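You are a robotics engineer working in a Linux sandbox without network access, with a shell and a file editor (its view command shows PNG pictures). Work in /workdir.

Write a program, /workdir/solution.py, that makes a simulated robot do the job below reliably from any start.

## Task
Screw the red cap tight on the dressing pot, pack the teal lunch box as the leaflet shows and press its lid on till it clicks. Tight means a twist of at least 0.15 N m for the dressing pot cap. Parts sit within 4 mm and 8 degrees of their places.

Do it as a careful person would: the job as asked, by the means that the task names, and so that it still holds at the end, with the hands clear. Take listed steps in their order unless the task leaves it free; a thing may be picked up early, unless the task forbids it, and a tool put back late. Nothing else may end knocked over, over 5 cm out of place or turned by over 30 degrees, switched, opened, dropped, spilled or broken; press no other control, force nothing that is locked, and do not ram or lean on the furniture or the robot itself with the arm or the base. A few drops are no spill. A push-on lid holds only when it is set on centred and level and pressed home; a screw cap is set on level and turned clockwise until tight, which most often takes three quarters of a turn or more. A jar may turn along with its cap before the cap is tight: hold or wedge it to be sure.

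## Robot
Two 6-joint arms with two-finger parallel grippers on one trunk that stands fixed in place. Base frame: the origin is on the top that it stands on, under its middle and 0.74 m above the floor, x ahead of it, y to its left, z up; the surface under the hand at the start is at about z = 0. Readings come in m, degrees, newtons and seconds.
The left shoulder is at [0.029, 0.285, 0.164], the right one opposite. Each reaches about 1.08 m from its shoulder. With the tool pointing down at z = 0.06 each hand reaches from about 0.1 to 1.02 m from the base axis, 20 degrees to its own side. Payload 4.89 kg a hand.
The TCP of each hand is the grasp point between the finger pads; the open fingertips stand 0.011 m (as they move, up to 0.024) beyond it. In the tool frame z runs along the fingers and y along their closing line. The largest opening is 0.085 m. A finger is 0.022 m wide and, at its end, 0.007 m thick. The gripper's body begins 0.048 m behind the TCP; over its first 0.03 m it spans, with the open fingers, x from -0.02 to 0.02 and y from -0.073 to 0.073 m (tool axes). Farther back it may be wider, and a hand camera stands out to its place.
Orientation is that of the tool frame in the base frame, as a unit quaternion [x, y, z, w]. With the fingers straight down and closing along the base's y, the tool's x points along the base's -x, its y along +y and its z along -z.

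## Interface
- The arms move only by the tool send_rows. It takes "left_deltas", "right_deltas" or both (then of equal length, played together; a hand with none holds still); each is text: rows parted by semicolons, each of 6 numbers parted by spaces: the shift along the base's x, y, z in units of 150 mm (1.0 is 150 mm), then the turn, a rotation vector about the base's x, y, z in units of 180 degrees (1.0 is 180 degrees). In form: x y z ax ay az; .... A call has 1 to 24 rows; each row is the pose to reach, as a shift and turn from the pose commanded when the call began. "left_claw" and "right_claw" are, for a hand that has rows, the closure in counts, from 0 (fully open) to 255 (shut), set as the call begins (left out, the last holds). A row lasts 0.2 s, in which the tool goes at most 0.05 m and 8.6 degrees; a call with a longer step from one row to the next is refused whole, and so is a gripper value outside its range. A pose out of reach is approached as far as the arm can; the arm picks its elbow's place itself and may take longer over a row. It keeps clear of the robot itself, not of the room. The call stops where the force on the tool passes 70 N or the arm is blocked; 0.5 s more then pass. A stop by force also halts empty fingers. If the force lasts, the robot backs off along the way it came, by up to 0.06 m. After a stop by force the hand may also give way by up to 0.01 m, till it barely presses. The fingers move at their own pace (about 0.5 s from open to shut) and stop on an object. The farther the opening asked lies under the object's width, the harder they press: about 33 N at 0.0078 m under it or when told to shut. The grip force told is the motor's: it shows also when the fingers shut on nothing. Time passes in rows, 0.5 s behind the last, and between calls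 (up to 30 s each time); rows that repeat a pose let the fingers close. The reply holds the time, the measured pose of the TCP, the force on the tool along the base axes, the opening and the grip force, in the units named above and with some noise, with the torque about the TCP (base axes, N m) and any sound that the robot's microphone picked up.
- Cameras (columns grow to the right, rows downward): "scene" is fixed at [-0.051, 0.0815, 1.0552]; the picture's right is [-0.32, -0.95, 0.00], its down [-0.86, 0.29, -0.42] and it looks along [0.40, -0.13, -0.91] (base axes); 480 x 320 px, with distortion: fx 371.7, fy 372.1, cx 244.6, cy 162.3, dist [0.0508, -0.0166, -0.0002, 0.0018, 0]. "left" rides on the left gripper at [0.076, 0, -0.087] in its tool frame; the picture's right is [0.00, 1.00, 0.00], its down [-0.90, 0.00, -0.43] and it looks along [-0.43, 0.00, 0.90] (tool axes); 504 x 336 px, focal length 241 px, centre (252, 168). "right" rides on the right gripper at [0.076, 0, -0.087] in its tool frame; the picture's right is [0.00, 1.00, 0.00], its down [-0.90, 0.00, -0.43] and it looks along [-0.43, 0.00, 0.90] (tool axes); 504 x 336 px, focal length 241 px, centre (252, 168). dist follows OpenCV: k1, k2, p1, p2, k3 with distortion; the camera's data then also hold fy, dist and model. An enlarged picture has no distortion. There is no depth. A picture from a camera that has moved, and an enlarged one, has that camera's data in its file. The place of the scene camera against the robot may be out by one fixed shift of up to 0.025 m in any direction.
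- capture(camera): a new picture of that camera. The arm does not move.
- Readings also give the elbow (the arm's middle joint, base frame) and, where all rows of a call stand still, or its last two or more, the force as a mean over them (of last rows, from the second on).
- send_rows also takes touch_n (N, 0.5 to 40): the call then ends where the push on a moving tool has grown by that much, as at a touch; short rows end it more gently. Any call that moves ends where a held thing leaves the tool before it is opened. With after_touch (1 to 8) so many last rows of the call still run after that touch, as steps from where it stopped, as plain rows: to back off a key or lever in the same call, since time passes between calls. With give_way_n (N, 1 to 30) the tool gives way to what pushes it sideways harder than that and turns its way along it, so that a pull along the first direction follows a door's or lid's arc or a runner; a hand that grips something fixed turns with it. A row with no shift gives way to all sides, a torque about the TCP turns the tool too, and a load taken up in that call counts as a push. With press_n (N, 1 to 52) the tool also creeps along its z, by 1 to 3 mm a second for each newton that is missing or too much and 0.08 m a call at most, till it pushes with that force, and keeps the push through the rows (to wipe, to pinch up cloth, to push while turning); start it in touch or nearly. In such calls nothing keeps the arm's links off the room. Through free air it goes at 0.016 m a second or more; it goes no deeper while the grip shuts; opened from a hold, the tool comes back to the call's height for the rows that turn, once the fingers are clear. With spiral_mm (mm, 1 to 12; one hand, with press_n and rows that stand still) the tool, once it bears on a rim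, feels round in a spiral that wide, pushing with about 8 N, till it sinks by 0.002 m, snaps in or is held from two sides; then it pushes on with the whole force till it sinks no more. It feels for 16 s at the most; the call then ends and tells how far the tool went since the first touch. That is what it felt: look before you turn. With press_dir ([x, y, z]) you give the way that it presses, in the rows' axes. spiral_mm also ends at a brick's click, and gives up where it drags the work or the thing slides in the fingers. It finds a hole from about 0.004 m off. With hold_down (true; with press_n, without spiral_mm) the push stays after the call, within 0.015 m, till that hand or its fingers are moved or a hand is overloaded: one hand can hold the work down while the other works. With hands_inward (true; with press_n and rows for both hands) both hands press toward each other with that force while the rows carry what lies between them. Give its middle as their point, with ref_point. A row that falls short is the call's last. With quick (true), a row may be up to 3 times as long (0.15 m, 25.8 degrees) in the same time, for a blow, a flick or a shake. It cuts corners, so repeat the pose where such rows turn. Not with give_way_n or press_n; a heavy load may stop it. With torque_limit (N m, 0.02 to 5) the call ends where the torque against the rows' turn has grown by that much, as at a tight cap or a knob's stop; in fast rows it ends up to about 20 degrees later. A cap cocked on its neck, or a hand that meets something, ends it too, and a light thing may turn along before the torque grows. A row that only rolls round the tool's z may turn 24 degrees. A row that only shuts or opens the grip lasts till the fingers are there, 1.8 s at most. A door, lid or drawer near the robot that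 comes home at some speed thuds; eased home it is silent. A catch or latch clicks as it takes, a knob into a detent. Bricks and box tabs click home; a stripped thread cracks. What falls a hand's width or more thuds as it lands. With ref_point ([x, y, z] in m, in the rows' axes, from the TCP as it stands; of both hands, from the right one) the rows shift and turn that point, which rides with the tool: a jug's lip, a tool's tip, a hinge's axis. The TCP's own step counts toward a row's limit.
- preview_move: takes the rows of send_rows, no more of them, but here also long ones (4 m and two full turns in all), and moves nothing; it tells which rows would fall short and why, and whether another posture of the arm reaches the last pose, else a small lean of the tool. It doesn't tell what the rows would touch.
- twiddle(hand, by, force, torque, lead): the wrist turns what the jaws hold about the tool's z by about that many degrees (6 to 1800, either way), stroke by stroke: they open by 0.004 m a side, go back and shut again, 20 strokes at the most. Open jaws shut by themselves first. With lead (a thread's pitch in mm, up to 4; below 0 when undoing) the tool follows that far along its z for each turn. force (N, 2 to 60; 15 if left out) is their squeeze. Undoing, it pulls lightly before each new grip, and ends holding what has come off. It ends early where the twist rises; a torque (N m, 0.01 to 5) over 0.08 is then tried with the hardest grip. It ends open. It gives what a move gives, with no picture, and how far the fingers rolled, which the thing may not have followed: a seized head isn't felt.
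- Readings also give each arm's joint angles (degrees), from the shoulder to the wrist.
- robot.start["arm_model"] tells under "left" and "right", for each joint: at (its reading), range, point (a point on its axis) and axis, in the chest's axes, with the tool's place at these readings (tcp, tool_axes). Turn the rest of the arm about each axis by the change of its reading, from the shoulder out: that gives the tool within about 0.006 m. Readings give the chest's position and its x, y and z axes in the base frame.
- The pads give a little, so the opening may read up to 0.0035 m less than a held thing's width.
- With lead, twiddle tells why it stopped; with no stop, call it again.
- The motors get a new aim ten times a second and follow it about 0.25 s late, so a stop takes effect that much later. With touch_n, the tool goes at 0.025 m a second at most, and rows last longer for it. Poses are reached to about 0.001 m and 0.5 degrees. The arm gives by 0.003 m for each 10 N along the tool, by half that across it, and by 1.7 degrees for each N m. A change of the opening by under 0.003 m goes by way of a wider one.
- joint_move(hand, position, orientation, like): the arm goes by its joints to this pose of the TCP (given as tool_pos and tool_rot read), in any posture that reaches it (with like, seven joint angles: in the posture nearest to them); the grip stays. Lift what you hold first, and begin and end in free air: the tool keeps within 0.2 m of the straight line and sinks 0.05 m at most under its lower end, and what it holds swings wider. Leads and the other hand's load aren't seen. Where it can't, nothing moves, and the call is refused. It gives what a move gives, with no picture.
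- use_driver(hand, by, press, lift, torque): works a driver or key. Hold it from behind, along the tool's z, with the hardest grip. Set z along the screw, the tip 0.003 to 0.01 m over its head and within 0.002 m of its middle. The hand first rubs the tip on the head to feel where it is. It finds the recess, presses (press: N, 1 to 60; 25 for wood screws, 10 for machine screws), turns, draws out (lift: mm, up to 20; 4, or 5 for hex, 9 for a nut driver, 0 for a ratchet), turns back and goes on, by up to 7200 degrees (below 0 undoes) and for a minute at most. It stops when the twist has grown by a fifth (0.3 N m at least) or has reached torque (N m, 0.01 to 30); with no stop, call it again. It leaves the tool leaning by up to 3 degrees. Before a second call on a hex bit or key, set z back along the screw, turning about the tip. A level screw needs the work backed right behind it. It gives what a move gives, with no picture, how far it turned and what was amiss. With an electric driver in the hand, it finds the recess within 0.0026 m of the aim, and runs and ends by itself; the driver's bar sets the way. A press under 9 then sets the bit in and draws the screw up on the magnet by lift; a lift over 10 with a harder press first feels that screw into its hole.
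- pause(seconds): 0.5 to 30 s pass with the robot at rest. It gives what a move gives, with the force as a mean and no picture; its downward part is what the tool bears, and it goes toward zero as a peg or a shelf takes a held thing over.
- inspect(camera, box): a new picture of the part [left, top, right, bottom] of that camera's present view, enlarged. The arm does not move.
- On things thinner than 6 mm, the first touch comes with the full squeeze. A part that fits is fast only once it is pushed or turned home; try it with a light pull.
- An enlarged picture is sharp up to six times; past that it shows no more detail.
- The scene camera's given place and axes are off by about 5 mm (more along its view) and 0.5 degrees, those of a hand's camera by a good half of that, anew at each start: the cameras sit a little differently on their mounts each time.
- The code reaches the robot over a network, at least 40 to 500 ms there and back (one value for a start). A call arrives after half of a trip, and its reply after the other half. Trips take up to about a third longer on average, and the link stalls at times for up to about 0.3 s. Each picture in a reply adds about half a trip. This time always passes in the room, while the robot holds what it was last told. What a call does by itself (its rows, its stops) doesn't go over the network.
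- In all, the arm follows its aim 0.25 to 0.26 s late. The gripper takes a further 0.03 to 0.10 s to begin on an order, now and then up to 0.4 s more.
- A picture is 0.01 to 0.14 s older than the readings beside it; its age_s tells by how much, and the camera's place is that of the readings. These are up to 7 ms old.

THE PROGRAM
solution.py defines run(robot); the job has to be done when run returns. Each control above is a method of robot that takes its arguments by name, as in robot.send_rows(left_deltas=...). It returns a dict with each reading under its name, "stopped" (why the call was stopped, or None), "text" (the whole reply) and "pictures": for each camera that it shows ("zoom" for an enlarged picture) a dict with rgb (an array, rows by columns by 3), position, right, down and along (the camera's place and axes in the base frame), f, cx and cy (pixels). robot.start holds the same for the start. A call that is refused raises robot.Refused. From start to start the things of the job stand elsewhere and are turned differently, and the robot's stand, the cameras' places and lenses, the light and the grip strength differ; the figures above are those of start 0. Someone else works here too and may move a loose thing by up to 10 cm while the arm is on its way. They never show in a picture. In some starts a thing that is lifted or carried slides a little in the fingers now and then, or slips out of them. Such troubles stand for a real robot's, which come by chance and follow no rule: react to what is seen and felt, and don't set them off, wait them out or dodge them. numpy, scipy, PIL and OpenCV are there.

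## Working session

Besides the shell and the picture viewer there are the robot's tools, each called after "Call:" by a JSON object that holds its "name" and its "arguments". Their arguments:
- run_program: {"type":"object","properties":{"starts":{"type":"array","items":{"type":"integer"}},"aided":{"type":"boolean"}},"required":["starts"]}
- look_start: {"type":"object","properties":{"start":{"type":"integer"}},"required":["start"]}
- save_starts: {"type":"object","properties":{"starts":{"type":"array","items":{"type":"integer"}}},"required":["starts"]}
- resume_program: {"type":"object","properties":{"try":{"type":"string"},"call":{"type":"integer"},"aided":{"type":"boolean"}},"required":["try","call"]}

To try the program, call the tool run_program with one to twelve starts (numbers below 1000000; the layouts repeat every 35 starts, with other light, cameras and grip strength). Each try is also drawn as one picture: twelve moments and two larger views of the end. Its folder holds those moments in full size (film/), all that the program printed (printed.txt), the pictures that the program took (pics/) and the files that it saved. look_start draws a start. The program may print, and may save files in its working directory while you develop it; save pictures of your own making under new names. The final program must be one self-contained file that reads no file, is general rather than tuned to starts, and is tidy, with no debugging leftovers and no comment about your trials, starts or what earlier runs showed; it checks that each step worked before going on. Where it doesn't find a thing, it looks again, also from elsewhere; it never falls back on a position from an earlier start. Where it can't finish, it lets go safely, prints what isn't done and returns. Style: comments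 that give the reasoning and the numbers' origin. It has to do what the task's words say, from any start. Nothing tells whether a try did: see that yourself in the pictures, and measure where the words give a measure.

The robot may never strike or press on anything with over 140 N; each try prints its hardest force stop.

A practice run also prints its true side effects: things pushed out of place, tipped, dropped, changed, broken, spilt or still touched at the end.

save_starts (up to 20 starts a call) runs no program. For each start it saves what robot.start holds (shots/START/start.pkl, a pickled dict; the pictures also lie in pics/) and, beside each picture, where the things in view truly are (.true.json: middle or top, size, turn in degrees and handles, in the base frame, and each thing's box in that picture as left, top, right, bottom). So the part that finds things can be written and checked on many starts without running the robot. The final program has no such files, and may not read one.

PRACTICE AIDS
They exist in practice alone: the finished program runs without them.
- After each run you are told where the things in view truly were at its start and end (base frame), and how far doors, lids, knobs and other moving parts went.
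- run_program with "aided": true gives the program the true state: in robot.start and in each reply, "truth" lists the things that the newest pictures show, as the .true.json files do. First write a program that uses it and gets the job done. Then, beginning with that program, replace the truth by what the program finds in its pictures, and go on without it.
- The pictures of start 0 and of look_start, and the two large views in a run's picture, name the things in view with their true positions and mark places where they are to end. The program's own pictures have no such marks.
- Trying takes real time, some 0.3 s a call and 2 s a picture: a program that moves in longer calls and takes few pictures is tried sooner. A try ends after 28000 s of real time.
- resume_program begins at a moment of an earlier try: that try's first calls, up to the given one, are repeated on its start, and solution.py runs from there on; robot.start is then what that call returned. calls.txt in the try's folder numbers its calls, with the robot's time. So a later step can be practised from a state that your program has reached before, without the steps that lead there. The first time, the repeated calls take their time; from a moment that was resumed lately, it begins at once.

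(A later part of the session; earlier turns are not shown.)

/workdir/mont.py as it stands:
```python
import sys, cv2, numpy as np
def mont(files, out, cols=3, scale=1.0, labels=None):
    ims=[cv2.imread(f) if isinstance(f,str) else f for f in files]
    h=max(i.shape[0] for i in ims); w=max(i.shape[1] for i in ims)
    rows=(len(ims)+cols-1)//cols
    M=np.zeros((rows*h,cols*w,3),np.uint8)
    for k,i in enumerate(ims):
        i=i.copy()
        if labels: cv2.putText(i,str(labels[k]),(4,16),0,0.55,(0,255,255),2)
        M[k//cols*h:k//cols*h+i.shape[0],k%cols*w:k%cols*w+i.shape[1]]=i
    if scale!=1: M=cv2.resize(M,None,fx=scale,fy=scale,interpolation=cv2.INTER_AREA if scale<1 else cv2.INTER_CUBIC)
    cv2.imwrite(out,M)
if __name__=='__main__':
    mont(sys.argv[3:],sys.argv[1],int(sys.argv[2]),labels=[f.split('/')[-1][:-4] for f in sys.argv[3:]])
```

```bash
cd /workdir; python3 -c "
from mont import *
import glob
f=sorted(glob.glob('runs/006_start16/pics/*.png'))[3:]
print([x[-12:] for x in f])
mont([cv2.imread(x)[::-1,::-1] for x in f[:12]],'v/a.png',3)
mont([cv2.imread(x)[::-1,::-1] for x in f[12:]],'v/b.png',3)"; head -20 runs/006_start16/printed.txt
```

```text
['004_left.png', '005_zoom.png', '007_zoom.png', '008_zoom.png', '009_zoom.png', '011_left.png', '012_zoom.png', '013_zoom.png', '014_zoom.png', '015_zoom.png', '016_zoom.png', '018_zoom.png', '020_zoom.png', '022_zoom.png', '025_zoom.png', '027_zoom.png', '029_zoom.png', '032_zoom.png', '035_zoom.png', '038_zoom.png', '040_zoom.png', '042_zoom.png', '045_zoom.png', '047_zoom.png', '049_zoom.png', '052_zoom.png']
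move left [0.6412 0.09   0.42  ] err [ 0.4 -1.  -0.9] 0.1 F [-0.1, -0.7, 0.1] op 0.0853 stop None pics [] t 1.4
move left [0.45 0.   0.42] err [-2.8  0.6  4.8] 0.3 F [-0.5, 0.5, -0.4] op 0.0853 stop None pics [] t 3.3
move left [ 0.47 -0.05  0.33] err [ 1.   2.7 -4.6] 0.4 F [-0.8, -0.4, 0.2] op 0.0853 stop None pics [] t 4.7
[310, 154, 409, 220] 5.09 times; it has an f, cx and cy of its own
[237, 154, 336, 220] 5.09 times; it has an f, cx and cy of its own
[161, 154, 260, 220] 5.09 times; it has an f, cx and cy of its own
[89, 153, 188, 219] 5.09 times; it has an f, cx and cy of its own
move left [ 0.4041 -0.055   0.1688] err [ 2.2 -3.4 -1.2] 0.4 F [-0.9, -0.4, 0.6] op 0.0853 stop None pics [] t 8.8
[120, 75, 391, 256] 1.86 times; it has an f, cx and cy of its own
[256, 146, 372, 224] 4.31 times; it has an f, cx and cy of its own
[236, 88, 353, 165] 4.31 times; it has an f, cx and cy of its own
[120, 126, 236, 204] 4.31 times; it has an f, cx and cy of its own
[159, 78, 275, 155] 4.34 times; it has an f, cx and cy of its own
[226, 185, 343, 262] 4.31 times; it has an f, cx and cy of its own
move left [0.368 0.239 0.15 ] err [-0.4  3.   2.1] 0.4 F [0.4, -0.3, -0.3] op 0.0853 stop None pics [] t 13.6
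[137, 0, 356, 126] 2.30 times; it has an f, cx and cy of its own
move left [0.292 0.239 0.15 ] err [0.  0.9 0.7] 0.2 F [0.6, -0.1, 0.1] op 0.0853 stop None pics [] t 15.4
[156, 78, 345, 204] 2.67 times; it has an f, cx and cy of its own
move left [0.522 0.305 0.15 ] err [-3.2 -4.2 -1.9] 0.2 F [0.2, 1.0, 0.2] op 0.0853 stop None pics [] t 18.1
[130, 0, 384, 142] 1.98 times; it has an f, cx and cy of its own
```

View /workdir/v/a.png

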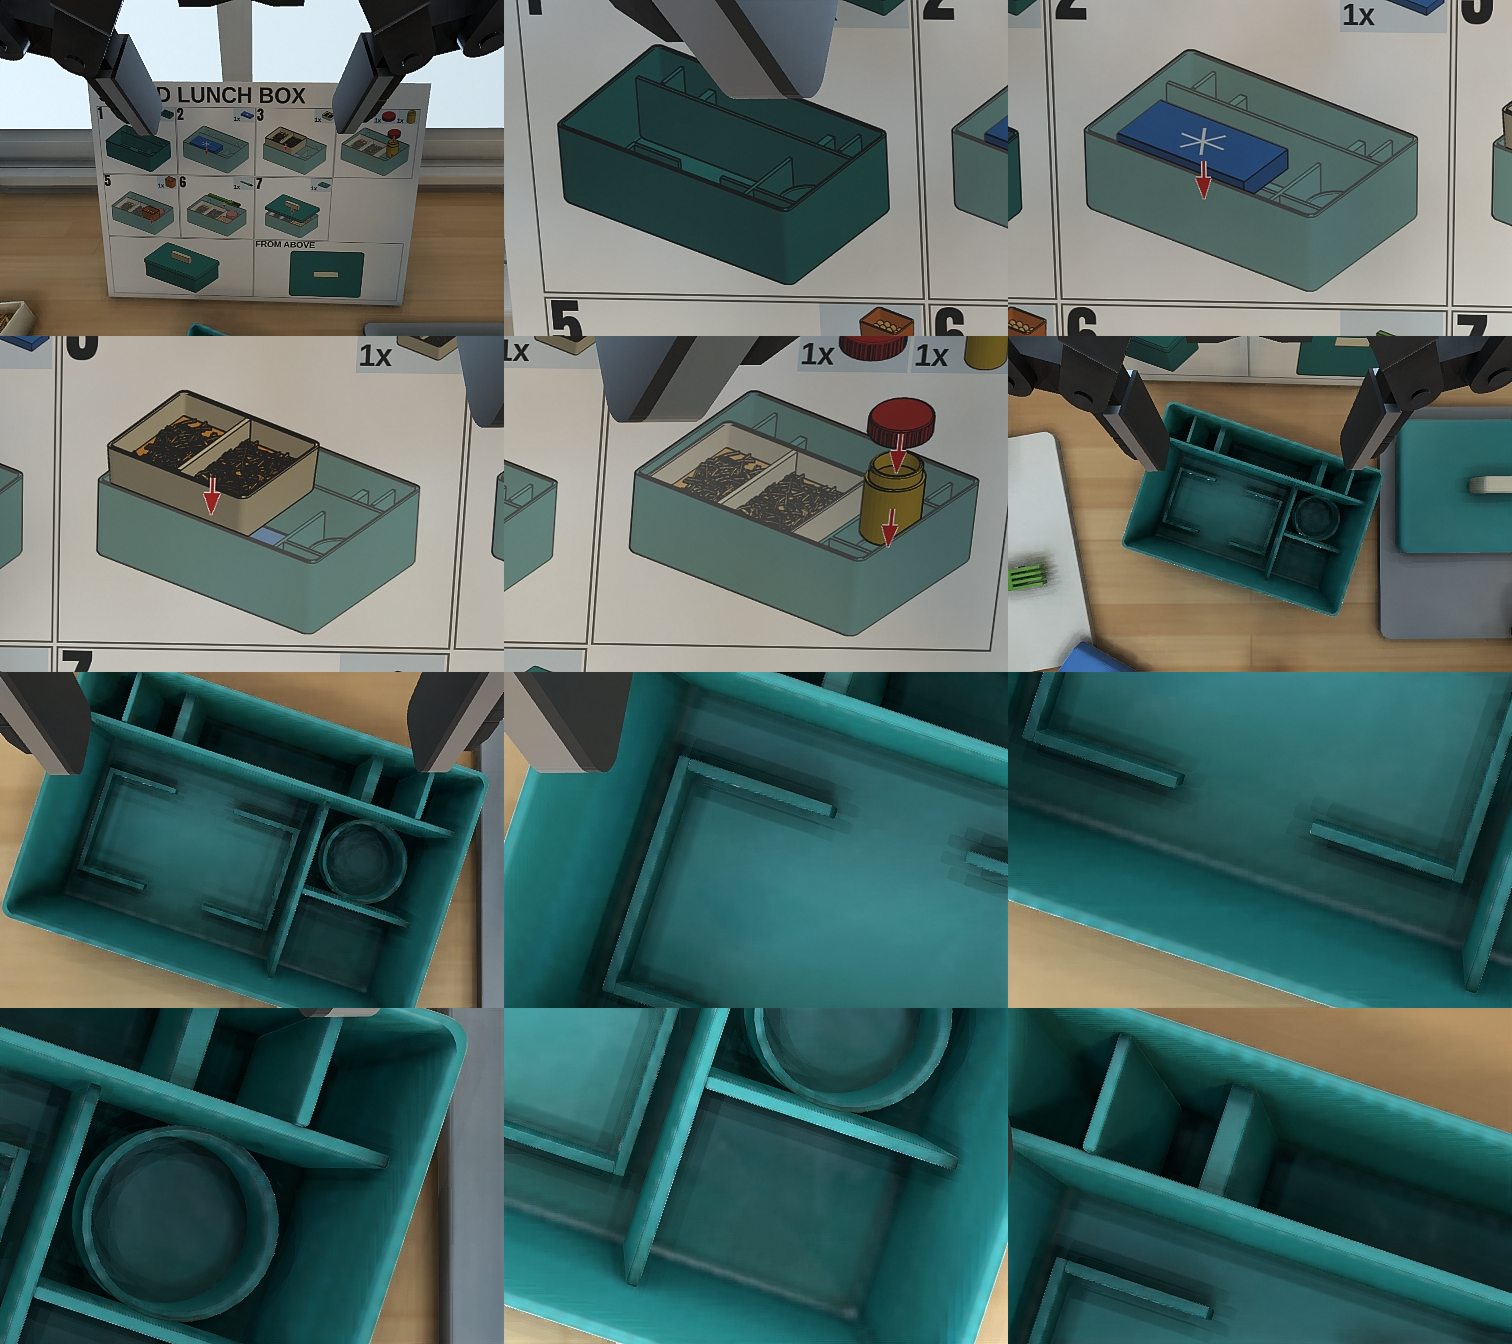

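View /workdir/v/b.png

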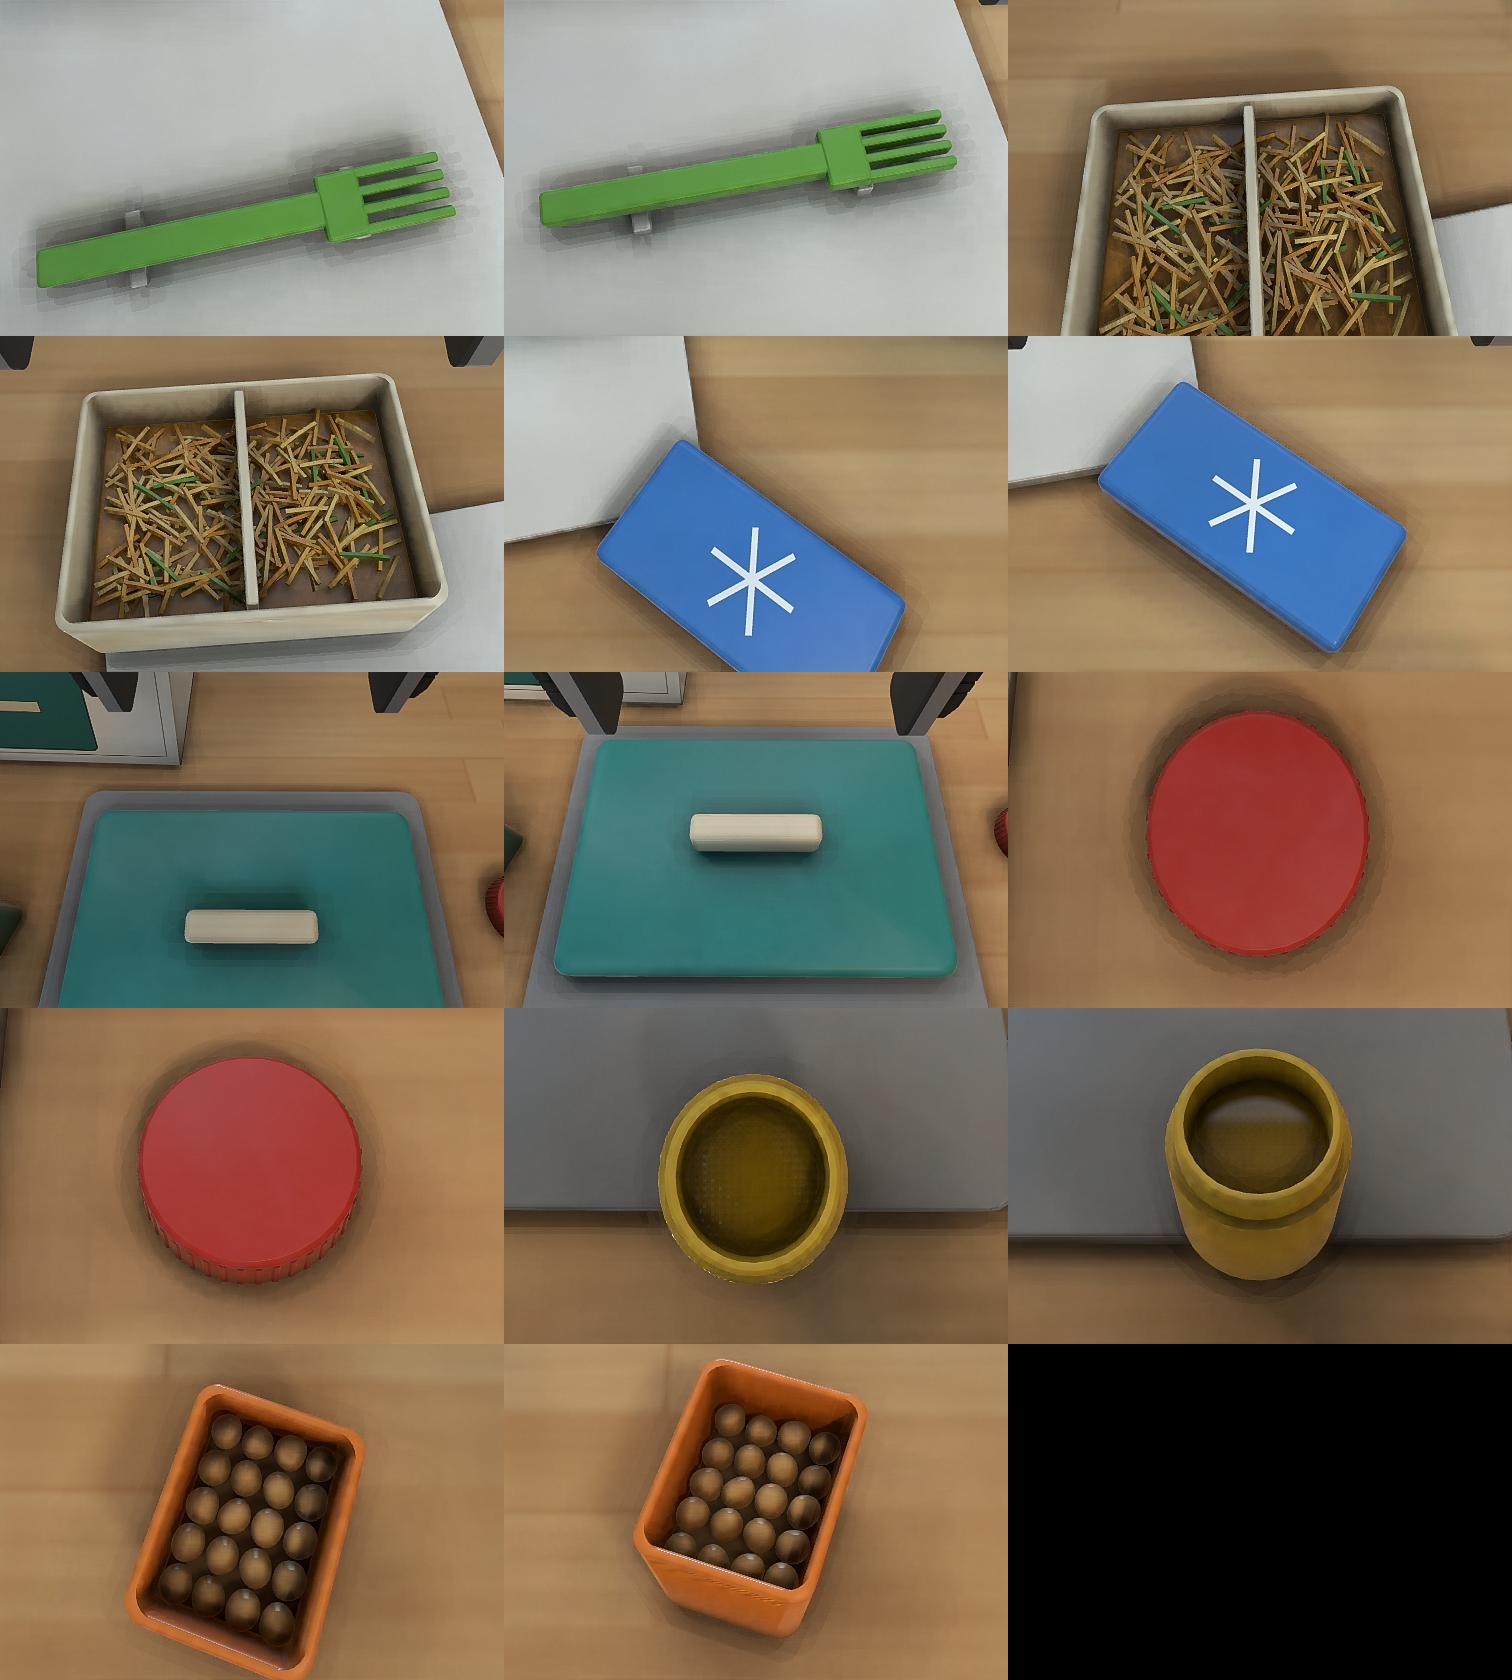

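```bash
cd /workdir; cat > dev.py <<'E'
import numpy as np, pickle, time
from scipy.spatial.transform import Rotation as Rot
def down(yaw,pitch=0):
    return Rot.from_euler('z',yaw,degrees=True)*Rot.from_euler('y',pitch,degrees=True)*Rot.from_quat([0,1,0,0])
CAM=np.array([0.076,0,-0.087])
class Dev:
    def __init__(s,robot):
        s.r=robot; s.last=robot.start; s.n=0; s.log=[]
        s.cmd={h:s.pose(h) for h in('left','right')}
    def pose(s,h):
        return np.array(s.last[h+'_tool_pos']),Rot.from_quat(s.last[h+'_tool_rot'])
    def upd(s,r):
        if 'left_tool_pos' in r: s.last=r
        return r
    def rows(s,h,p,R,step,ang,hold):
        p0,R0=s.cmd[h]
        d=np.array(p)-p0; w=(R*R0.inv()).as_rotvec(degrees=True)
        n=int(max(1,np.ceil(np.linalg.norm(d)/step),np.ceil(np.linalg.norm(w)/ang)))
        rows=[np.r_[d*k/n/0.15,w*k/n/180] for k in list(range(1,n+1))+[n]*hold]
        return len(rows),';'.join(' '.join('%.5f'%v for v in r) for r in rows)
    def move(s,h,p,R=None,step=0.045,ang=8,hold=0,show=False,**kw):
        p0,R0=s.cmd[h]; p=np.array(p,float)
        if R is None: R=R0
        n,txt=s.rows(h,p,R,step,ang,hold)
        if n>24:
            w=(R*R0.inv()).as_rotvec()
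            r=s.move(h,(p0+p)/2,Rot.from_rotvec(w/2)*R0,step,ang,**kw)
            if r['stopped']: return r
            return s.move(h,p,R,step,ang,hold,show,**kw)
        if 'claw' in kw: kw[h+'_claw']=kw.pop('claw')
        r=s.upd(s.r.send_rows(**{h+'_deltas':txt},**kw))
        p1,R1=s.pose(h)
        s.cmd[h]=(p1,R1) if r['stopped'] or 'press_n' in kw else (p,R)
        print('move',h,np.round(p,4),'err',np.round((p1-p)*1000,1),np.round((R1*R.inv()).as_rotvec(degrees=True),1),'F',r[h+'_ft_force'],'T',r[h+'_wrist_torque'],'op',r[h+'_opening'],r[h+'_grip_force'],'stop',r['stopped'],'t',r['time'],s.extra(r))
        if show: print(r['text'])
        return r
    def extra(s,r):
        return [l for l in r['text'].split('\n') if not l.startswith(('time','left_','right_','chest','left joints','right joints'))]
    def keep(s,h,r,name):
        pic=list(r['pictures'].values())[0]
        s.log.append(dict(pic=pic,hand=h,name=name,read={k:v for k,v in s.last.items() if k not in('pictures','text')},truth=r.get('truth'),keys=list(r)))
        return r
    def save(s,f): pickle.dump(s.log,open(f,'wb'))
    def cap(s,h,name=''):
        return s.keep(h,s.r.capture(camera=h),name)
    def zoomat(s,h,p,half,name=''):
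        """enlarge round world point p, half width in m"""
        P,R=s.pose(h)
        c=P+R.apply(CAM); r=R.apply([0,1,0]); dn=R.apply([-0.9026,0,-0.4305]); al=R.apply([-0.4305,0,0.9026])
        q=np.array(p)-c; z=q@al; u=252+240.9*(q@r)/z; v=168+240.9*(q@dn)/z; w=min(251,240.9*half/z)
        u=np.clip(u,w,504-w); v=np.clip(v,w*2/3,336-w*2/3)
        b=[int(u-w),int(v-w*2/3),int(u+w),int(v+w*2/3)]
        return s.keep(h,s.r.inspect(camera=h,box=b),name)
    def view(s,h,p,yaw,pitch,dist,off=12,hold=2):
        """camera at dist from p; p is off degrees above the picture's middle"""
        R=down(yaw,pitch); a=np.radians(25.5-off)
        ray=R.apply([-np.sin(a),0,np.cos(a)])
        return s.move(h,np.array(p)-ray*dist-R.apply(CAM),R,hold=hold)
E
cat > solution.py <<'E'
import sys; sys.path.insert(0,'/workdir')
from dev import *
def run(robot):
    d=Dev(robot); T=time.time()
    d.move('left',[0.6412,0.09,0.42])
    d.move('left',[0.40,0.05,0.35])
    for k in range(2): d.move('left',[0.40,0.05,0.35],hold=2)
    for p in ([0.1,-0.27,0.02],[0.228,-0.448,0.02],[0.0,0,0.05],[0.06,0.25,0.02]):
        n,txt=d.rows('right',p,down(0),0.2,30,0)
        print(p,robot.preview_move(right_deltas=txt))
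    B=np.array([0.373,-0.055,0.03])
    for yaw,pitch,dist in [(0,13,0.27),(0,-15,0.27),(-80,-10,0.27),(-80,13,0.27),(-150,0,0.3),(-80,13,0.27),(0,13,0.27),(80,-10,0.27),(80,25,0.27),(130,10,0.3)]:
        d.view('left',B,yaw,pitch,dist)
        d.zoomat('left',B,0.17,'box')
        e=np.array([np.cos(np.radians(-109)),np.sin(np.radians(-109)),0])
        d.zoomat('left',B+0.05*e,0.11,'box+')
        d.zoomat('left',B-0.05*e,0.11,'box-')
    d.save('/workdir/v/box16.pkl')
    print('real',time.time()-T)
E
```

```text
(no output)
```

Call:
{"name": "run_program", "arguments": {"starts": [16], "aided": true}}

```text
start 16: the program ran to its end; ended at 43 s after 48 calls; force stops 0; side effects: none; picture: runs/007_start16/film.png
truly, at the start (base frame, m): teal lunch box middle [0.373, -0.055, 0.033], turned -109.0 degrees; ice brick middle [0.177, 0.103, 0.013], turned -125.0 degrees; salad tub middle [0.446, 0.305, 0.027], turned 94.0 degrees; chickpea tub middle [0.147, -0.081, 0.028], turned -18.0 degrees; dressing pot middle [0.235, -0.36, 0.036], turned -32.0 degrees; lunch fork middle [0.292, 0.239, 0.02], turned -80.0 degrees; dressing pot cap middle [0.406, -0.488, 0.007], turned 83.0 degrees; lunch box lid middle [0.396, -0.315, 0.026], turned -90.0 degrees; lunch box leaflet middle [0.61, -0.053, 0.133], turned -92.0 degrees; grey lunch box board middle [0.356, -0.315, 0.004], turned -90.0 degrees
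truly, at the end (base frame, m): teal lunch box middle [0.373, -0.055, 0.033], turned -109.0 degrees; ice brick middle [0.177, 0.103, 0.013], turned -125.0 degrees; salad tub middle [0.446, 0.305, 0.027], turned 94.0 degrees; chickpea tub middle [0.147, -0.081, 0.028], turned -18.0 degrees; dressing pot middle [0.235, -0.36, 0.036], turned -32.0 degrees; lunch fork middle [0.292, 0.239, 0.02], turned -80.0 degrees; dressing pot cap middle [0.406, -0.488, 0.007], turned 83.0 degrees; lunch box lid middle [0.396, -0.315, 0.026], turned -90.0 degrees; lunch box leaflet middle [0.61, -0.053, 0.133], turned -92.0 degrees; white lunch box board middle [0.316, 0.243, 0.008], turned -80.0 degrees; grey lunch box board middle [0.356, -0.315, 0.004], turned -90.0 degrees
.235, -0.36, 0.036], 'size': [0.042, 0.042, 0.056], 'yaw': -32.0, 'tilt': 0, 'foot_top_z': [0.008, 0.064]}, {'name': 'lunch fork', 'centre': [0.292, 0.239, 0.02], 'size': [0.145, 0.022, 0.008], 'yaw': -80.0, 'tilt': 0, 'foot_top_z': [0.016, 0.024]}, {'name': 'dressing pot cap', 'centre': [0.406, -0.488, 0.007], 'size': [0.044, 0.044, 0.014], 'yaw': 83.0, 'tilt': 0, 'foot_top_z': [0.0, 0.014]}, {'name': 'lunch box lid', 'centre': [0.396, -0.315, 0.026], 'size': [0.208, 0.142, 0.036], 'yaw': -90.0, 'tilt': 0, 'foot_top_z': [0.008, 0.044]}, {'name': 'lunch box leaflet', 'centre': [0.61, -0.053, 0.133], 'size': [0.42, 0.193, 0.265], 'yaw': -92.0, 'tilt': 0, 'foot_top_z': [0.0, 0.265]}, {'name': 'grey lunch box board', 'centre': [0.356, -0.315, 0.004], 'size': [0.24, 0.26, 0.008], 'yaw': -90.0, 'tilt': 0, 'foot_top_z': [0.0, 0.008]}, {'name': 'white lunch box board', 'centre': [0.316, 0.243, 0.008], 'size': [0.2, 0.26, 0.016], 'yaw': -80.0, 'tilt': 0, 'foot_top_z': [0.0, 0.016]}], 'pictures': {}}
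move left [ 0.4251 -0.055   0.1981] err [ 2.3  2.2 -0. ] [-0.2 -0.4 -0.1] F [0.2, 0.5, -0.2] T [0.0, 0.01, -0.01] op 0.0853 0.1 stop None t 9.0 []
move left [ 0.3401 -0.055   0.2029] err [1.9 1.6 0.7] [-0.1  0.1 -0. ] F [0.7, 0.1, -0.1] T [0.02, -0.02, 0.0] op 0.0853 0.0 stop None t 11.9 []
move left [ 0.3699 -0.0376  0.2051] err [ 0.5 -0.1  0.4] [-0.3 -0.1  0.2] F [0.7, 0.4, 0.2] T [0.0, -0.02, 0.0] op 0.0853 0.0 stop None t 16.2 []
move left [ 0.3821 -0.1063  0.1981] err [-1.4 -0.5  1.3] [ 0.2  0.2 -0. ] F [-1.5, 0.3, 0.3] T [0.0, -0.01, 0.01] op 0.0853 0.0 stop None t 18.8 []
move left [ 0.3678 -0.058   0.2347] err [ 0.2 -0.  -0.4] [-0.2  0.2 -0.1] F [0.4, -0.3, 0.1] T [0.0, 0.0, -0.01] op 0.0853 0.1 stop None t 22.7 []
move left [ 0.3821 -0.1063  0.1981] err [-0.6 -0.5  0.3] [ 0.1 -0.2  0.1] F [-0.3, -0.5, 0.7] T [0.0, 0.0, 0.04] op 0.0853 0.0 stop None t 26.5 []
move left [ 0.4251 -0.055   0.1981] err [-0.4  0.6  0.3] [ 0.1 -0.1 -0. ] F [0.8, -0.1, 0.6] T [0.0, -0.02, -0.02] op 0.0853 0.1 stop None t 30.8 []
move left [ 0.3699 -0.0724  0.2051] err [-0.6  0.1 -0.4] [ 0.1 -0.1  0.1] F [0.4, -0.3, -0.1] T [0.03, 0.0, 0.01] op 0.0853 0.0 stop None t 35.1 []
move left [0.3879 0.0296 0.1836] err [-0.8 -0.4  1.8] [-0.1  0.1 -0.1] F [-0.1, -0.1, 0.3] T [0.0, -0.02, 0.02] op 0.0853 0.2 stop None t 38.2 []
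move left [ 0.3464 -0.0233  0.2306] err [-0.9 -0.3  1.1] [ 0.2 -0.1 -0.1] F [0.4, 0.5, 0.7] T [0.0, 0.01, -0.03] op 0.0853 0.1 stop None t 41.6 []
real 66.22792077064514
```

```bash
cd /workdir; ls v; head -c 5000 runs/007_start16/printed.txt
```

```text
a.png
b.png
box16.pkl
starts.txt
move left [0.6412 0.09   0.42  ] err [ 0.3 -0.9 -1.1] [ 0.  -0.1  0. ] F [-0.1, -0.8, 0.2] T [-0.01, 0.0, 0.0] op 0.0853 0.1 stop None t 1.5 []
move left [0.4  0.05 0.35] err [-1.6  0.9  1.4] [ 0.  -0.2  0. ] F [-0.7, 0.6, -0.5] T [-0.01, -0.04, 0.0] op 0.0853 0.1 stop None t 3.4 []
move left [0.4  0.05 0.35] err [-1.3  1.   1.6] [0. 0. 0.] F [-0.6, -0.3, 0.0] T [-0.02, -0.03, 0.0] op 0.0853 0.0 stop None t 4.7 []
move left [0.4  0.05 0.35] err [-1.3  1.   1.6] [0. 0. 0.] F [0.0, 0.0, -0.3] T [-0.02, -0.02, 0.02] op 0.0853 0.1 stop None t 6.0 []
[0.1, -0.27, 0.02] {'stopped': None, 'text': "right hand would fall short: row 2, 3 (row 2: the arm would meet the robot's body; short by 0.01 m and 0.0 degrees; no clear posture reaches the last pose from here; it does with the tool turned by [-30.0, 0.0, 0.0] degrees about the base axes)", 'right hand would fall short': "row 2, 3 (row 2: the arm would meet the robot's body; short by 0.01 m and 0.0 degrees; no clear posture reaches the last pose from here; it does with the tool turned by [-30.0, 0.0, 0.0] degrees about the base axes)", 'truth': [{'name': 'teal lunch box', 'centre': [0.373, -0.055, 0.033], 'size': [0.2, 0.135, 0.066], 'yaw': -109.0, 'tilt': 0, 'foot_top_z': [0.0, 0.066]}, {'name': 'ice brick', 'centre': [0.177, 0.103, 0.013], 'size': [0.11, 0.055, 0.016], 'yaw': -125.0, 'tilt': 5, 'foot_top_z': [0.0, 0.026]}, {'name': 'salad tub', 'centre': [0.446, 0.305, 0.027], 'size': [0.127, 0.097, 0.04], 'yaw': 94.0, 'tilt': 8, 'foot_top_z':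 [0.0, 0.054]}, {'name': 'chickpea tub', 'centre': [0.147, -0.081, 0.028], 'size': [0.058, 0.046, 0.056], 'yaw': -18.0, 'tilt': 0, 'foot_top_z': [0.0, 0.056]}, {'name': 'dressing pot', 'centre': [0.235, -0.36, 0.036], 'size': [0.042, 0.042, 0.056], 'yaw': -32.0, 'tilt': 0, 'foot_top_z': [0.008, 0.064]}, {'name': 'lunch fork', 'centre': [0.292, 0.239, 0.02], 'size': [0.145, 0.022, 0.008], 'yaw': -80.0, 'tilt': 0, 'foot_top_z': [0.016, 0.024]}, {'name': 'dressing pot cap', 'centre': [0.406, -0.488, 0.007], 'size': [0.044, 0.044, 0.014], 'yaw': 83.0, 'tilt': 0, 'foot_top_z': [0.0, 0.014]}, {'name': 'lunch box lid', 'centre': [0.396, -0.315, 0.026], 'size': [0.208, 0.142, 0.036], 'yaw': -90.0, 'tilt': 0, 'foot_top_z': [0.008, 0.044]}, {'name': 'lunch box leaflet', 'centre': [0.61, -0.053, 0.133], 'size': [0.42, 0.193, 0.265], 'yaw': -92.0, 'tilt': 0, 'foot_top_z': [0.0, 0.265]}, {'name': 'grey lunch box board', 'centre': [0.356, -0.315, 0.004], 'size': [0.24, 0.26, 0.008], 'yaw': -90.0, 'tilt': 0, 'foot_top_z': [0.0, 0.008]}, {'name': 'white lunch box board', 'centre': [0.316, 0.243, 0.008], 'size': [0.2, 0.26, 0.016], 'yaw': -80.0, 'tilt': 0, 'foot_top_z': [0.0, 0.016]}], 'pictures': {}}
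[0.228, -0.448, 0.02] {'stopped': None, 'text': "right hand would fall short: row 3 (row 3: the arm would meet the robot's body; short by 0.063 m and 0.0 degrees; no clear posture reaches the last pose from here; it does with the tool turned by [-11.0, 11.0, 0.0] degrees about the base axes)", 'right hand would fall short': "row 3 (row 3: the arm would meet the robot's body; short by 0.063 m and 0.0 degrees; no clear posture reaches the last pose from here; it does with the tool turned by [-11.0, 11.0, 0.0] degrees about the base axes)", 'truth': [{'name': 'teal lunch box', 'centre': [0.373, -0.055, 0.033], 'size': [0.2, 0.135, 0.066], 'yaw': -109.0, 'tilt': 0, 'foot_top_z': [0.0, 0.066]}, {'name': 'ice brick', 'centre': [0.177, 0.103, 0.013], 'size': [0.11, 0.055, 0.016], 'yaw': -125.0, 'tilt': 5, 'foot_top_z': [0.0, 0.026]}, {'name': 'salad tub', 'centre': [0.446, 0.305, 0.027], 'size': [0.127, 0.097, 0.04], 'yaw': 94.0, 'tilt': 8, 'foot_top_z': [0.0, 0.054]}, {'name': 'chickpea tub', 'centre': [0.147, -0.081, 0.028], 'size': [0.058, 0.046, 0.056], 'yaw': -18.0, 'tilt': 0, 'foot_top_z': [0.0, 0.056]}, {'name': 'dressing pot', 'centre': [0.235, -0.36, 0.036], 'size': [0.042, 0.042, 0.056], 'yaw': -32.0, 'tilt': 0, 'foot_top_z': [0.008, 0.064]}, {'name': 'lunch fork', 'centre': [0.292, 0.239, 0.02], 'size': [0.145, 0.022, 0.008], 'yaw': -80.0, 'tilt': 0, 'foot_top_z': [0.016, 0.024]}, {'name': 'dressing pot cap', 'centre': [0.406, -0.488, 0.007], 'size': [0.044, 0.044, 0.014], 'yaw': 83.0, 'tilt': 0, 'foot_top_z': [0.0, 0.014]}, {'name': 'lunch box lid', 'centre': [0.396, -0.315, 0.026], 'size': [0.208, 0.142, 0.036], 'yaw': -90.0, 'tilt': 0, 'foot_top_z': [0.008, 0.044]}, {'name': 'lunch box leaflet', 'centre': [0.61, -0.053, 0.133], 'size': [0.42, 0.193, 0.265], 'yaw':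 -92.0, 'tilt': 0, 'foot_top_z': [0.0, 0.265]}, {'name': 'grey lunch box board', 'centre': [0.356, -0.315, 0.004], 'size': [0.24, 0.26, 0.008], 'yaw': -90.0, 'tilt': 0, 'foot_top_z': [0.0, 0.008]}, {'name': 'white lunch box board', 'centre': [0.316, 0.243, 0.008], 'size': [0.2, 0.26, 0.016], 'yaw': -80.0, 'tilt': 0, 'foot_top_z': [0.0, 0.016]}], 'pictures': {}}
[0.0, 0, 0.05] {'stopped': None, 'text': "right hand would fall short: row 4 (row 4: the arm would meet the robot's bod
```

```bash
cd /workdir; ls . v runs; grep -o "'text': \"[^\"]*\"" runs/007_start16/printed.txt; python3 -c "
import pickle,numpy as np
from mont import *
from dev import *
L=pickle.load(open('v/box16.pkl','rb'))
print(L[0]['keys'], {k:v for k,v in L[0]['pic'].items() if k!='rgb'})
for l in L[::3]:
    p=l['pic']; r=l['read']; P=np.array(r['left_tool_pos']); R=Rot.from_quat(r['left_tool_rot'])
    print(np.round(R.inv().apply(p['position']-P)*1000,1), np.round(R.inv().apply(p['along']),4), np.round(R.inv().apply(p['right']),4), p['f'],p['cx'],p['cy'])
mont([l['pic']['rgb'][:,:,::-1] for l in L[0:30:3]]+[L[4]['pic']['rgb'][:,:,::-1],L[5]['pic']['rgb'][:,:,::-1]],'v/a.png',3,labels=list(range(0,30,3))+[4,5])
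"
```

```text
.:
__pycache__
dev.py
mont.py
pics
runs
shots
solution.py
start0
v

runs:
002_start0
004_start16
005_start16
006_start16
007_start16

v:
a.png
b.png
box16.pkl
starts.txt
'text': "right hand would fall short: row 2, 3 (row 2: the arm would meet the robot's body; short by 0.01 m and 0.0 degrees; no clear posture reaches the last pose from here; it does with the tool turned by [-30.0, 0.0, 0.0] degrees about the base axes)"
'text': "right hand would fall short: row 3 (row 3: the arm would meet the robot's body; short by 0.063 m and 0.0 degrees; no clear posture reaches the last pose from here; it does with the tool turned by [-11.0, 11.0, 0.0] degrees about the base axes)"
'text': "right hand would fall short: row 4 (row 4: the arm would meet the robot's body; short by 0.064 m and 0.0 degrees; no clear posture reaches the last pose from here)"
['stopped', 'text', '1.62 times; it has an f, cx and cy of its own', 'truth', 'pictures'] {'position': array([ 0.3714, -0.0538,  0.2985]), 'right': array([ 6.0e-04,  1.0e+00, -2.6e-03]), 'down': array([ 0.9754, -0.    ,  0.2204]), 'along': array([ 0.2204, -0.0027, -0.9754]), 'f': 389.1, 'cx': 255.2, 'cy': 256.8, 'age_s': 0.08}
[ 76.6  -1.5 -85.7] [-0.4283  0.0017  0.9036] [ 0.0013  1.     -0.0013] 389.1 255.2 256.8
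[ 76.9  -1.2 -86.1] [-0.4286 -0.      0.9035] [-2.e-04  1.e+00 -0.e+00] 390.3 254.4 254.7
[ 75.7  -1.2 -85.6] [-4.305e-01 -1.000e-04  9.026e-01] [6.e-04 1.e+00 3.e-04] 390.9 253.6 253.2
[ 75.5  -0.8 -86. ] [-0.4313 -0.0016  0.9022] [-0.0014  0.9999  0.0012] 394.1 250.4 252.3
[ 75.4   0.7 -85.8] [-0.4303 -0.0012  0.9027] [-5.0e-04  1.0e+00  1.1e-03] 432.8 253.8 262.3
[ 75.3  -0.8 -85.9] [-4.303e-01  6.000e-04  9.028e-01] [-8.0e-04  1.0e+00 -1.1e-03] 391.6 252.0 252.5
[ 76.9  -0.8 -85.8] [-4.296e-01 -1.000e-04  9.030e-01] [-5.e-04  1.e+00 -1.e-04] 390.9 253.6 251.6
[ 77.6   0.4 -85.9] [-4.295e-01 -3.000e-04  9.030e-01] [-8.e-04  1.e+00 -1.e-04] 390.3 252.8 251.5
[ 76.8   0.5 -85.3] [-4.306e-01  1.000e-04  9.026e-01] [-3.e-04  1.e+00 -4.e-04] 394.8 254.5 250.8
[ 76.5   0.9 -85.7] [-4.299e-01  3.000e-04  9.029e-01] [ 4.e-04  1.e+00 -2.e-04] 436.6 253.8 263.2
```

View /workdir/v/a.png

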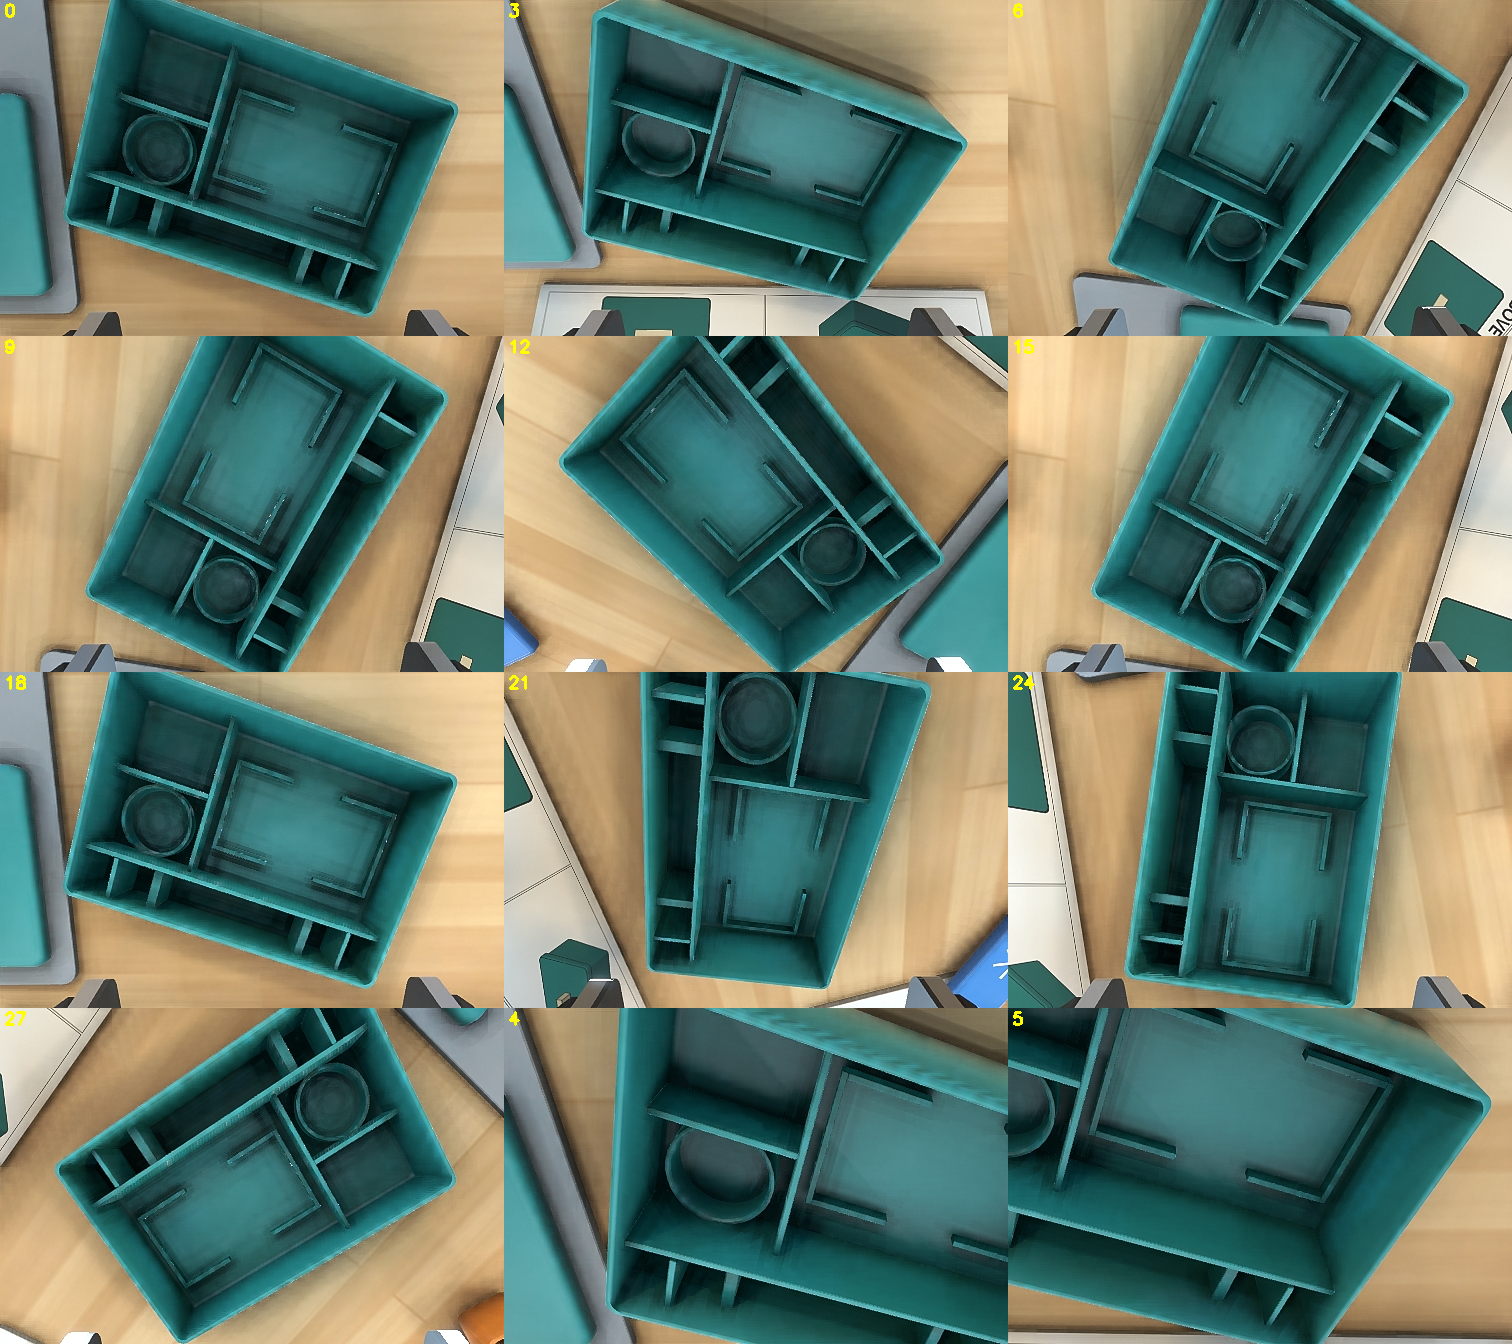

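```bash
cd /workdir; cat > fit0.py <<'E'
import numpy as np, cv2, pickle
from scipy.spatial.transform import Rotation as Rot
from scipy.optimize import least_squares
def rbox(a,b,z0,z1,rc,rb):
    P=[]
    for k,(sx,sy) in enumerate([(1,1),(-1,1),(-1,-1),(1,-1)]):
        for th in np.radians(90*k+np.linspace(0,90,7)):
            for ph in np.radians([0,30,60,90]):
                r=rc-rb+rb*np.cos(ph)
                for z in (z1-rb+rb*np.sin(ph),z0+rb-rb*np.sin(ph)):
                    P.append([sx*(a-rc)+r*np.cos(th),sy*(b-rc)+r*np.sin(th),z])
    return np.array(P)
class V:
    def __init__(s,l):
        p=l['pic']; s.rgb=p['rgb']; s.C=np.array(p['position']); s.M=np.array([p['right'],p['down'],p['along']]); s.f=p['f']; s.c=np.array([p['cx'],p['cy']])
        s.P=np.array(l['read'][l['hand']+'_tool_pos']); s.R=Rot.from_quat(l['read'][l['hand']+'_tool_rot'])
    def proj(s,X,cal):
        q=((X-s.C)@s.M.T-cal[:3])@Rot.from_rotvec(cal[3:6]).as_matrix()
        return q[...,:2]/q[...,2:]*s.f+s.c+(cal[6] if len(cal)>6 else 0)
def teal(rgb):
    r,g,b=np.moveaxis(rgb.astype(np.float32),-1,0)
    return np.clip(((g-r)/(g+20)-0.05)/0.2,0,1)
def measure(v,X,cal,score,L):
    uv=v.proj(X,cal); idx=cv2.convexHull(uv.astype(np.float32),returnPoints=False)[:,0]
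    A=uv[idx]; B=np.roll(A,-1,0); ln=np.linalg.norm(B-A,axis=1); cum=np.r_[0,np.cumsum(ln)]
    s=np.arange(0,cum[-1],8); k=np.searchsorted(cum,s,side='right')-1; t=(s-cum[k])/ln[k]
    i,j=idx[k],np.roll(idx,-1)[k]
    p=v.proj(X[i]*(1-t[:,None])+X[j]*t[:,None],cal)
    d=(B-A)[k]/ln[k,None]; n=np.c_[d[:,1],-d[:,0]]
    n*=np.sign(((p-A.mean(0))*n).sum(1))[:,None]
    o=np.arange(-L-4,L+4.01,0.5); g=(p[:,None]+o[None,:,None]*n[:,None]).astype(np.float32)
    ok=((g>=0)&(g<[503,335])).all((1,2))
    prof=cv2.remap(v.rgb.astype(np.float32),g[...,0],g[...,1],cv2.INTER_LINEAR)
    sc=score(prof); c=np.cumsum(sc,1); st=(2*c[:,8:-8]-c[:,:-16]-c[:,16:])/8
    b=st.argmax(1); ok&=st.max(1)>0.6; r=np.arange(len(b))
    w=prof[r[:,None],b[:,None]+np.arange(2,16)]
    ci,co=w[:,:3].mean(1),w[:,-3:].mean(1)
    al=((w-co[:,None])*(ci-co)[:,None]).sum(2)/(((ci-co)**2).sum(1)[:,None]+1e-6)
    off=o[b+2]-0.25+np.clip(al,0,1).sum(1)*0.5
    return i[ok],j[ok],t[ok],n[ok],(p+off[:,None]*n)[ok]
if __name__=='__main__':
    Vs=[V(l) for l in pickle.load(open('v/box16.pkl','rb'))]
    def model(x): return rbox(x[13],x[14],0,x[15],x[16],x[17])@Rot.from_rotvec([x[4],x[5],x[3]]).as_matrix().T+x[:3]
    x=np.r_[0.373,-0.055,0,np.radians(-109),0,0,np.zeros(7),0.1,0.0675,0.066,0.006,0.0012]
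    for L in (14,8,4,3):
        M=[measure(v,model(x),x[6:13],teal,L) for v in Vs]
        def res(x):
            X=model(x)
            return np.concatenate([((v.proj(X[i]*(1-t[:,None])+X[j]*t[:,None],x[6:13])-q)*n).sum(1) for v,(i,j,t,n,q) in zip(Vs,M)]+[x[4:6]*1e4,[(x[17]-0.0012)*1e3]])
        r=least_squares(res,x,loss='soft_l1',f_scale=0.4,x_scale='jac'); x=r.x
        print(L,len(r.fun),np.median(abs(r.fun)).round(3),np.round(x[:3]*1000,2),np.degrees(x[3:6]).round(2),'cal',np.round(x[6:9]*1000,2),np.degrees(x[9:12]).round(2),x[12].round(2),np.round(x[13:]*1000,2))
    pickle.dump(x,open('v/x16.pkl','wb'))
    k=0
    for m in M: print(np.round(np.median(abs(r.fun[k:k+len(m[0])])),2),end=' '); k+=len(m[0])
E
python3 fit0.py
```

```text
14 2625 0.184 [372.62 -56.15  11.49] [-108.34   -0.     -0.  ] cal [-3.05  3.35  2.36] [0.08 0.23 0.16] -0.5 [100.38  67.81  53.32   8.61   1.03]
8 2781 0.182 [372.64 -56.16  11.2 ] [-108.41    0.     -0.  ] cal [-2.9   3.49  2.11] [0.09 0.2  0.19] -0.51 [100.44  67.83  53.45   6.42   0.69]
4 2864 0.177 [372.64 -56.16  11.4 ] [-108.43    0.     -0.  ] cal [-2.88  3.5   2.04] [0.09 0.19 0.2 ] -0.52 [100.46  67.84  53.26   6.14   0.66]
3 2880 0.181 [372.64 -56.16  10.98] [-108.43    0.     -0.  ] cal [-2.89  3.49  2.  ] [0.09 0.19 0.21] -0.53 [100.47  67.85  53.67   6.16   0.66]
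0.19 0.24 0.27 0.5 0.11 0.19 0.18 0.2 0.32 0.13 0.1 0.12 0.2 0.28 0.15 0.19 0.08 0.18 0.25 0.24 0.38 0.1 0.09 0.1 0.16 0.24 0.15 0.12 0.21 0.18 
```

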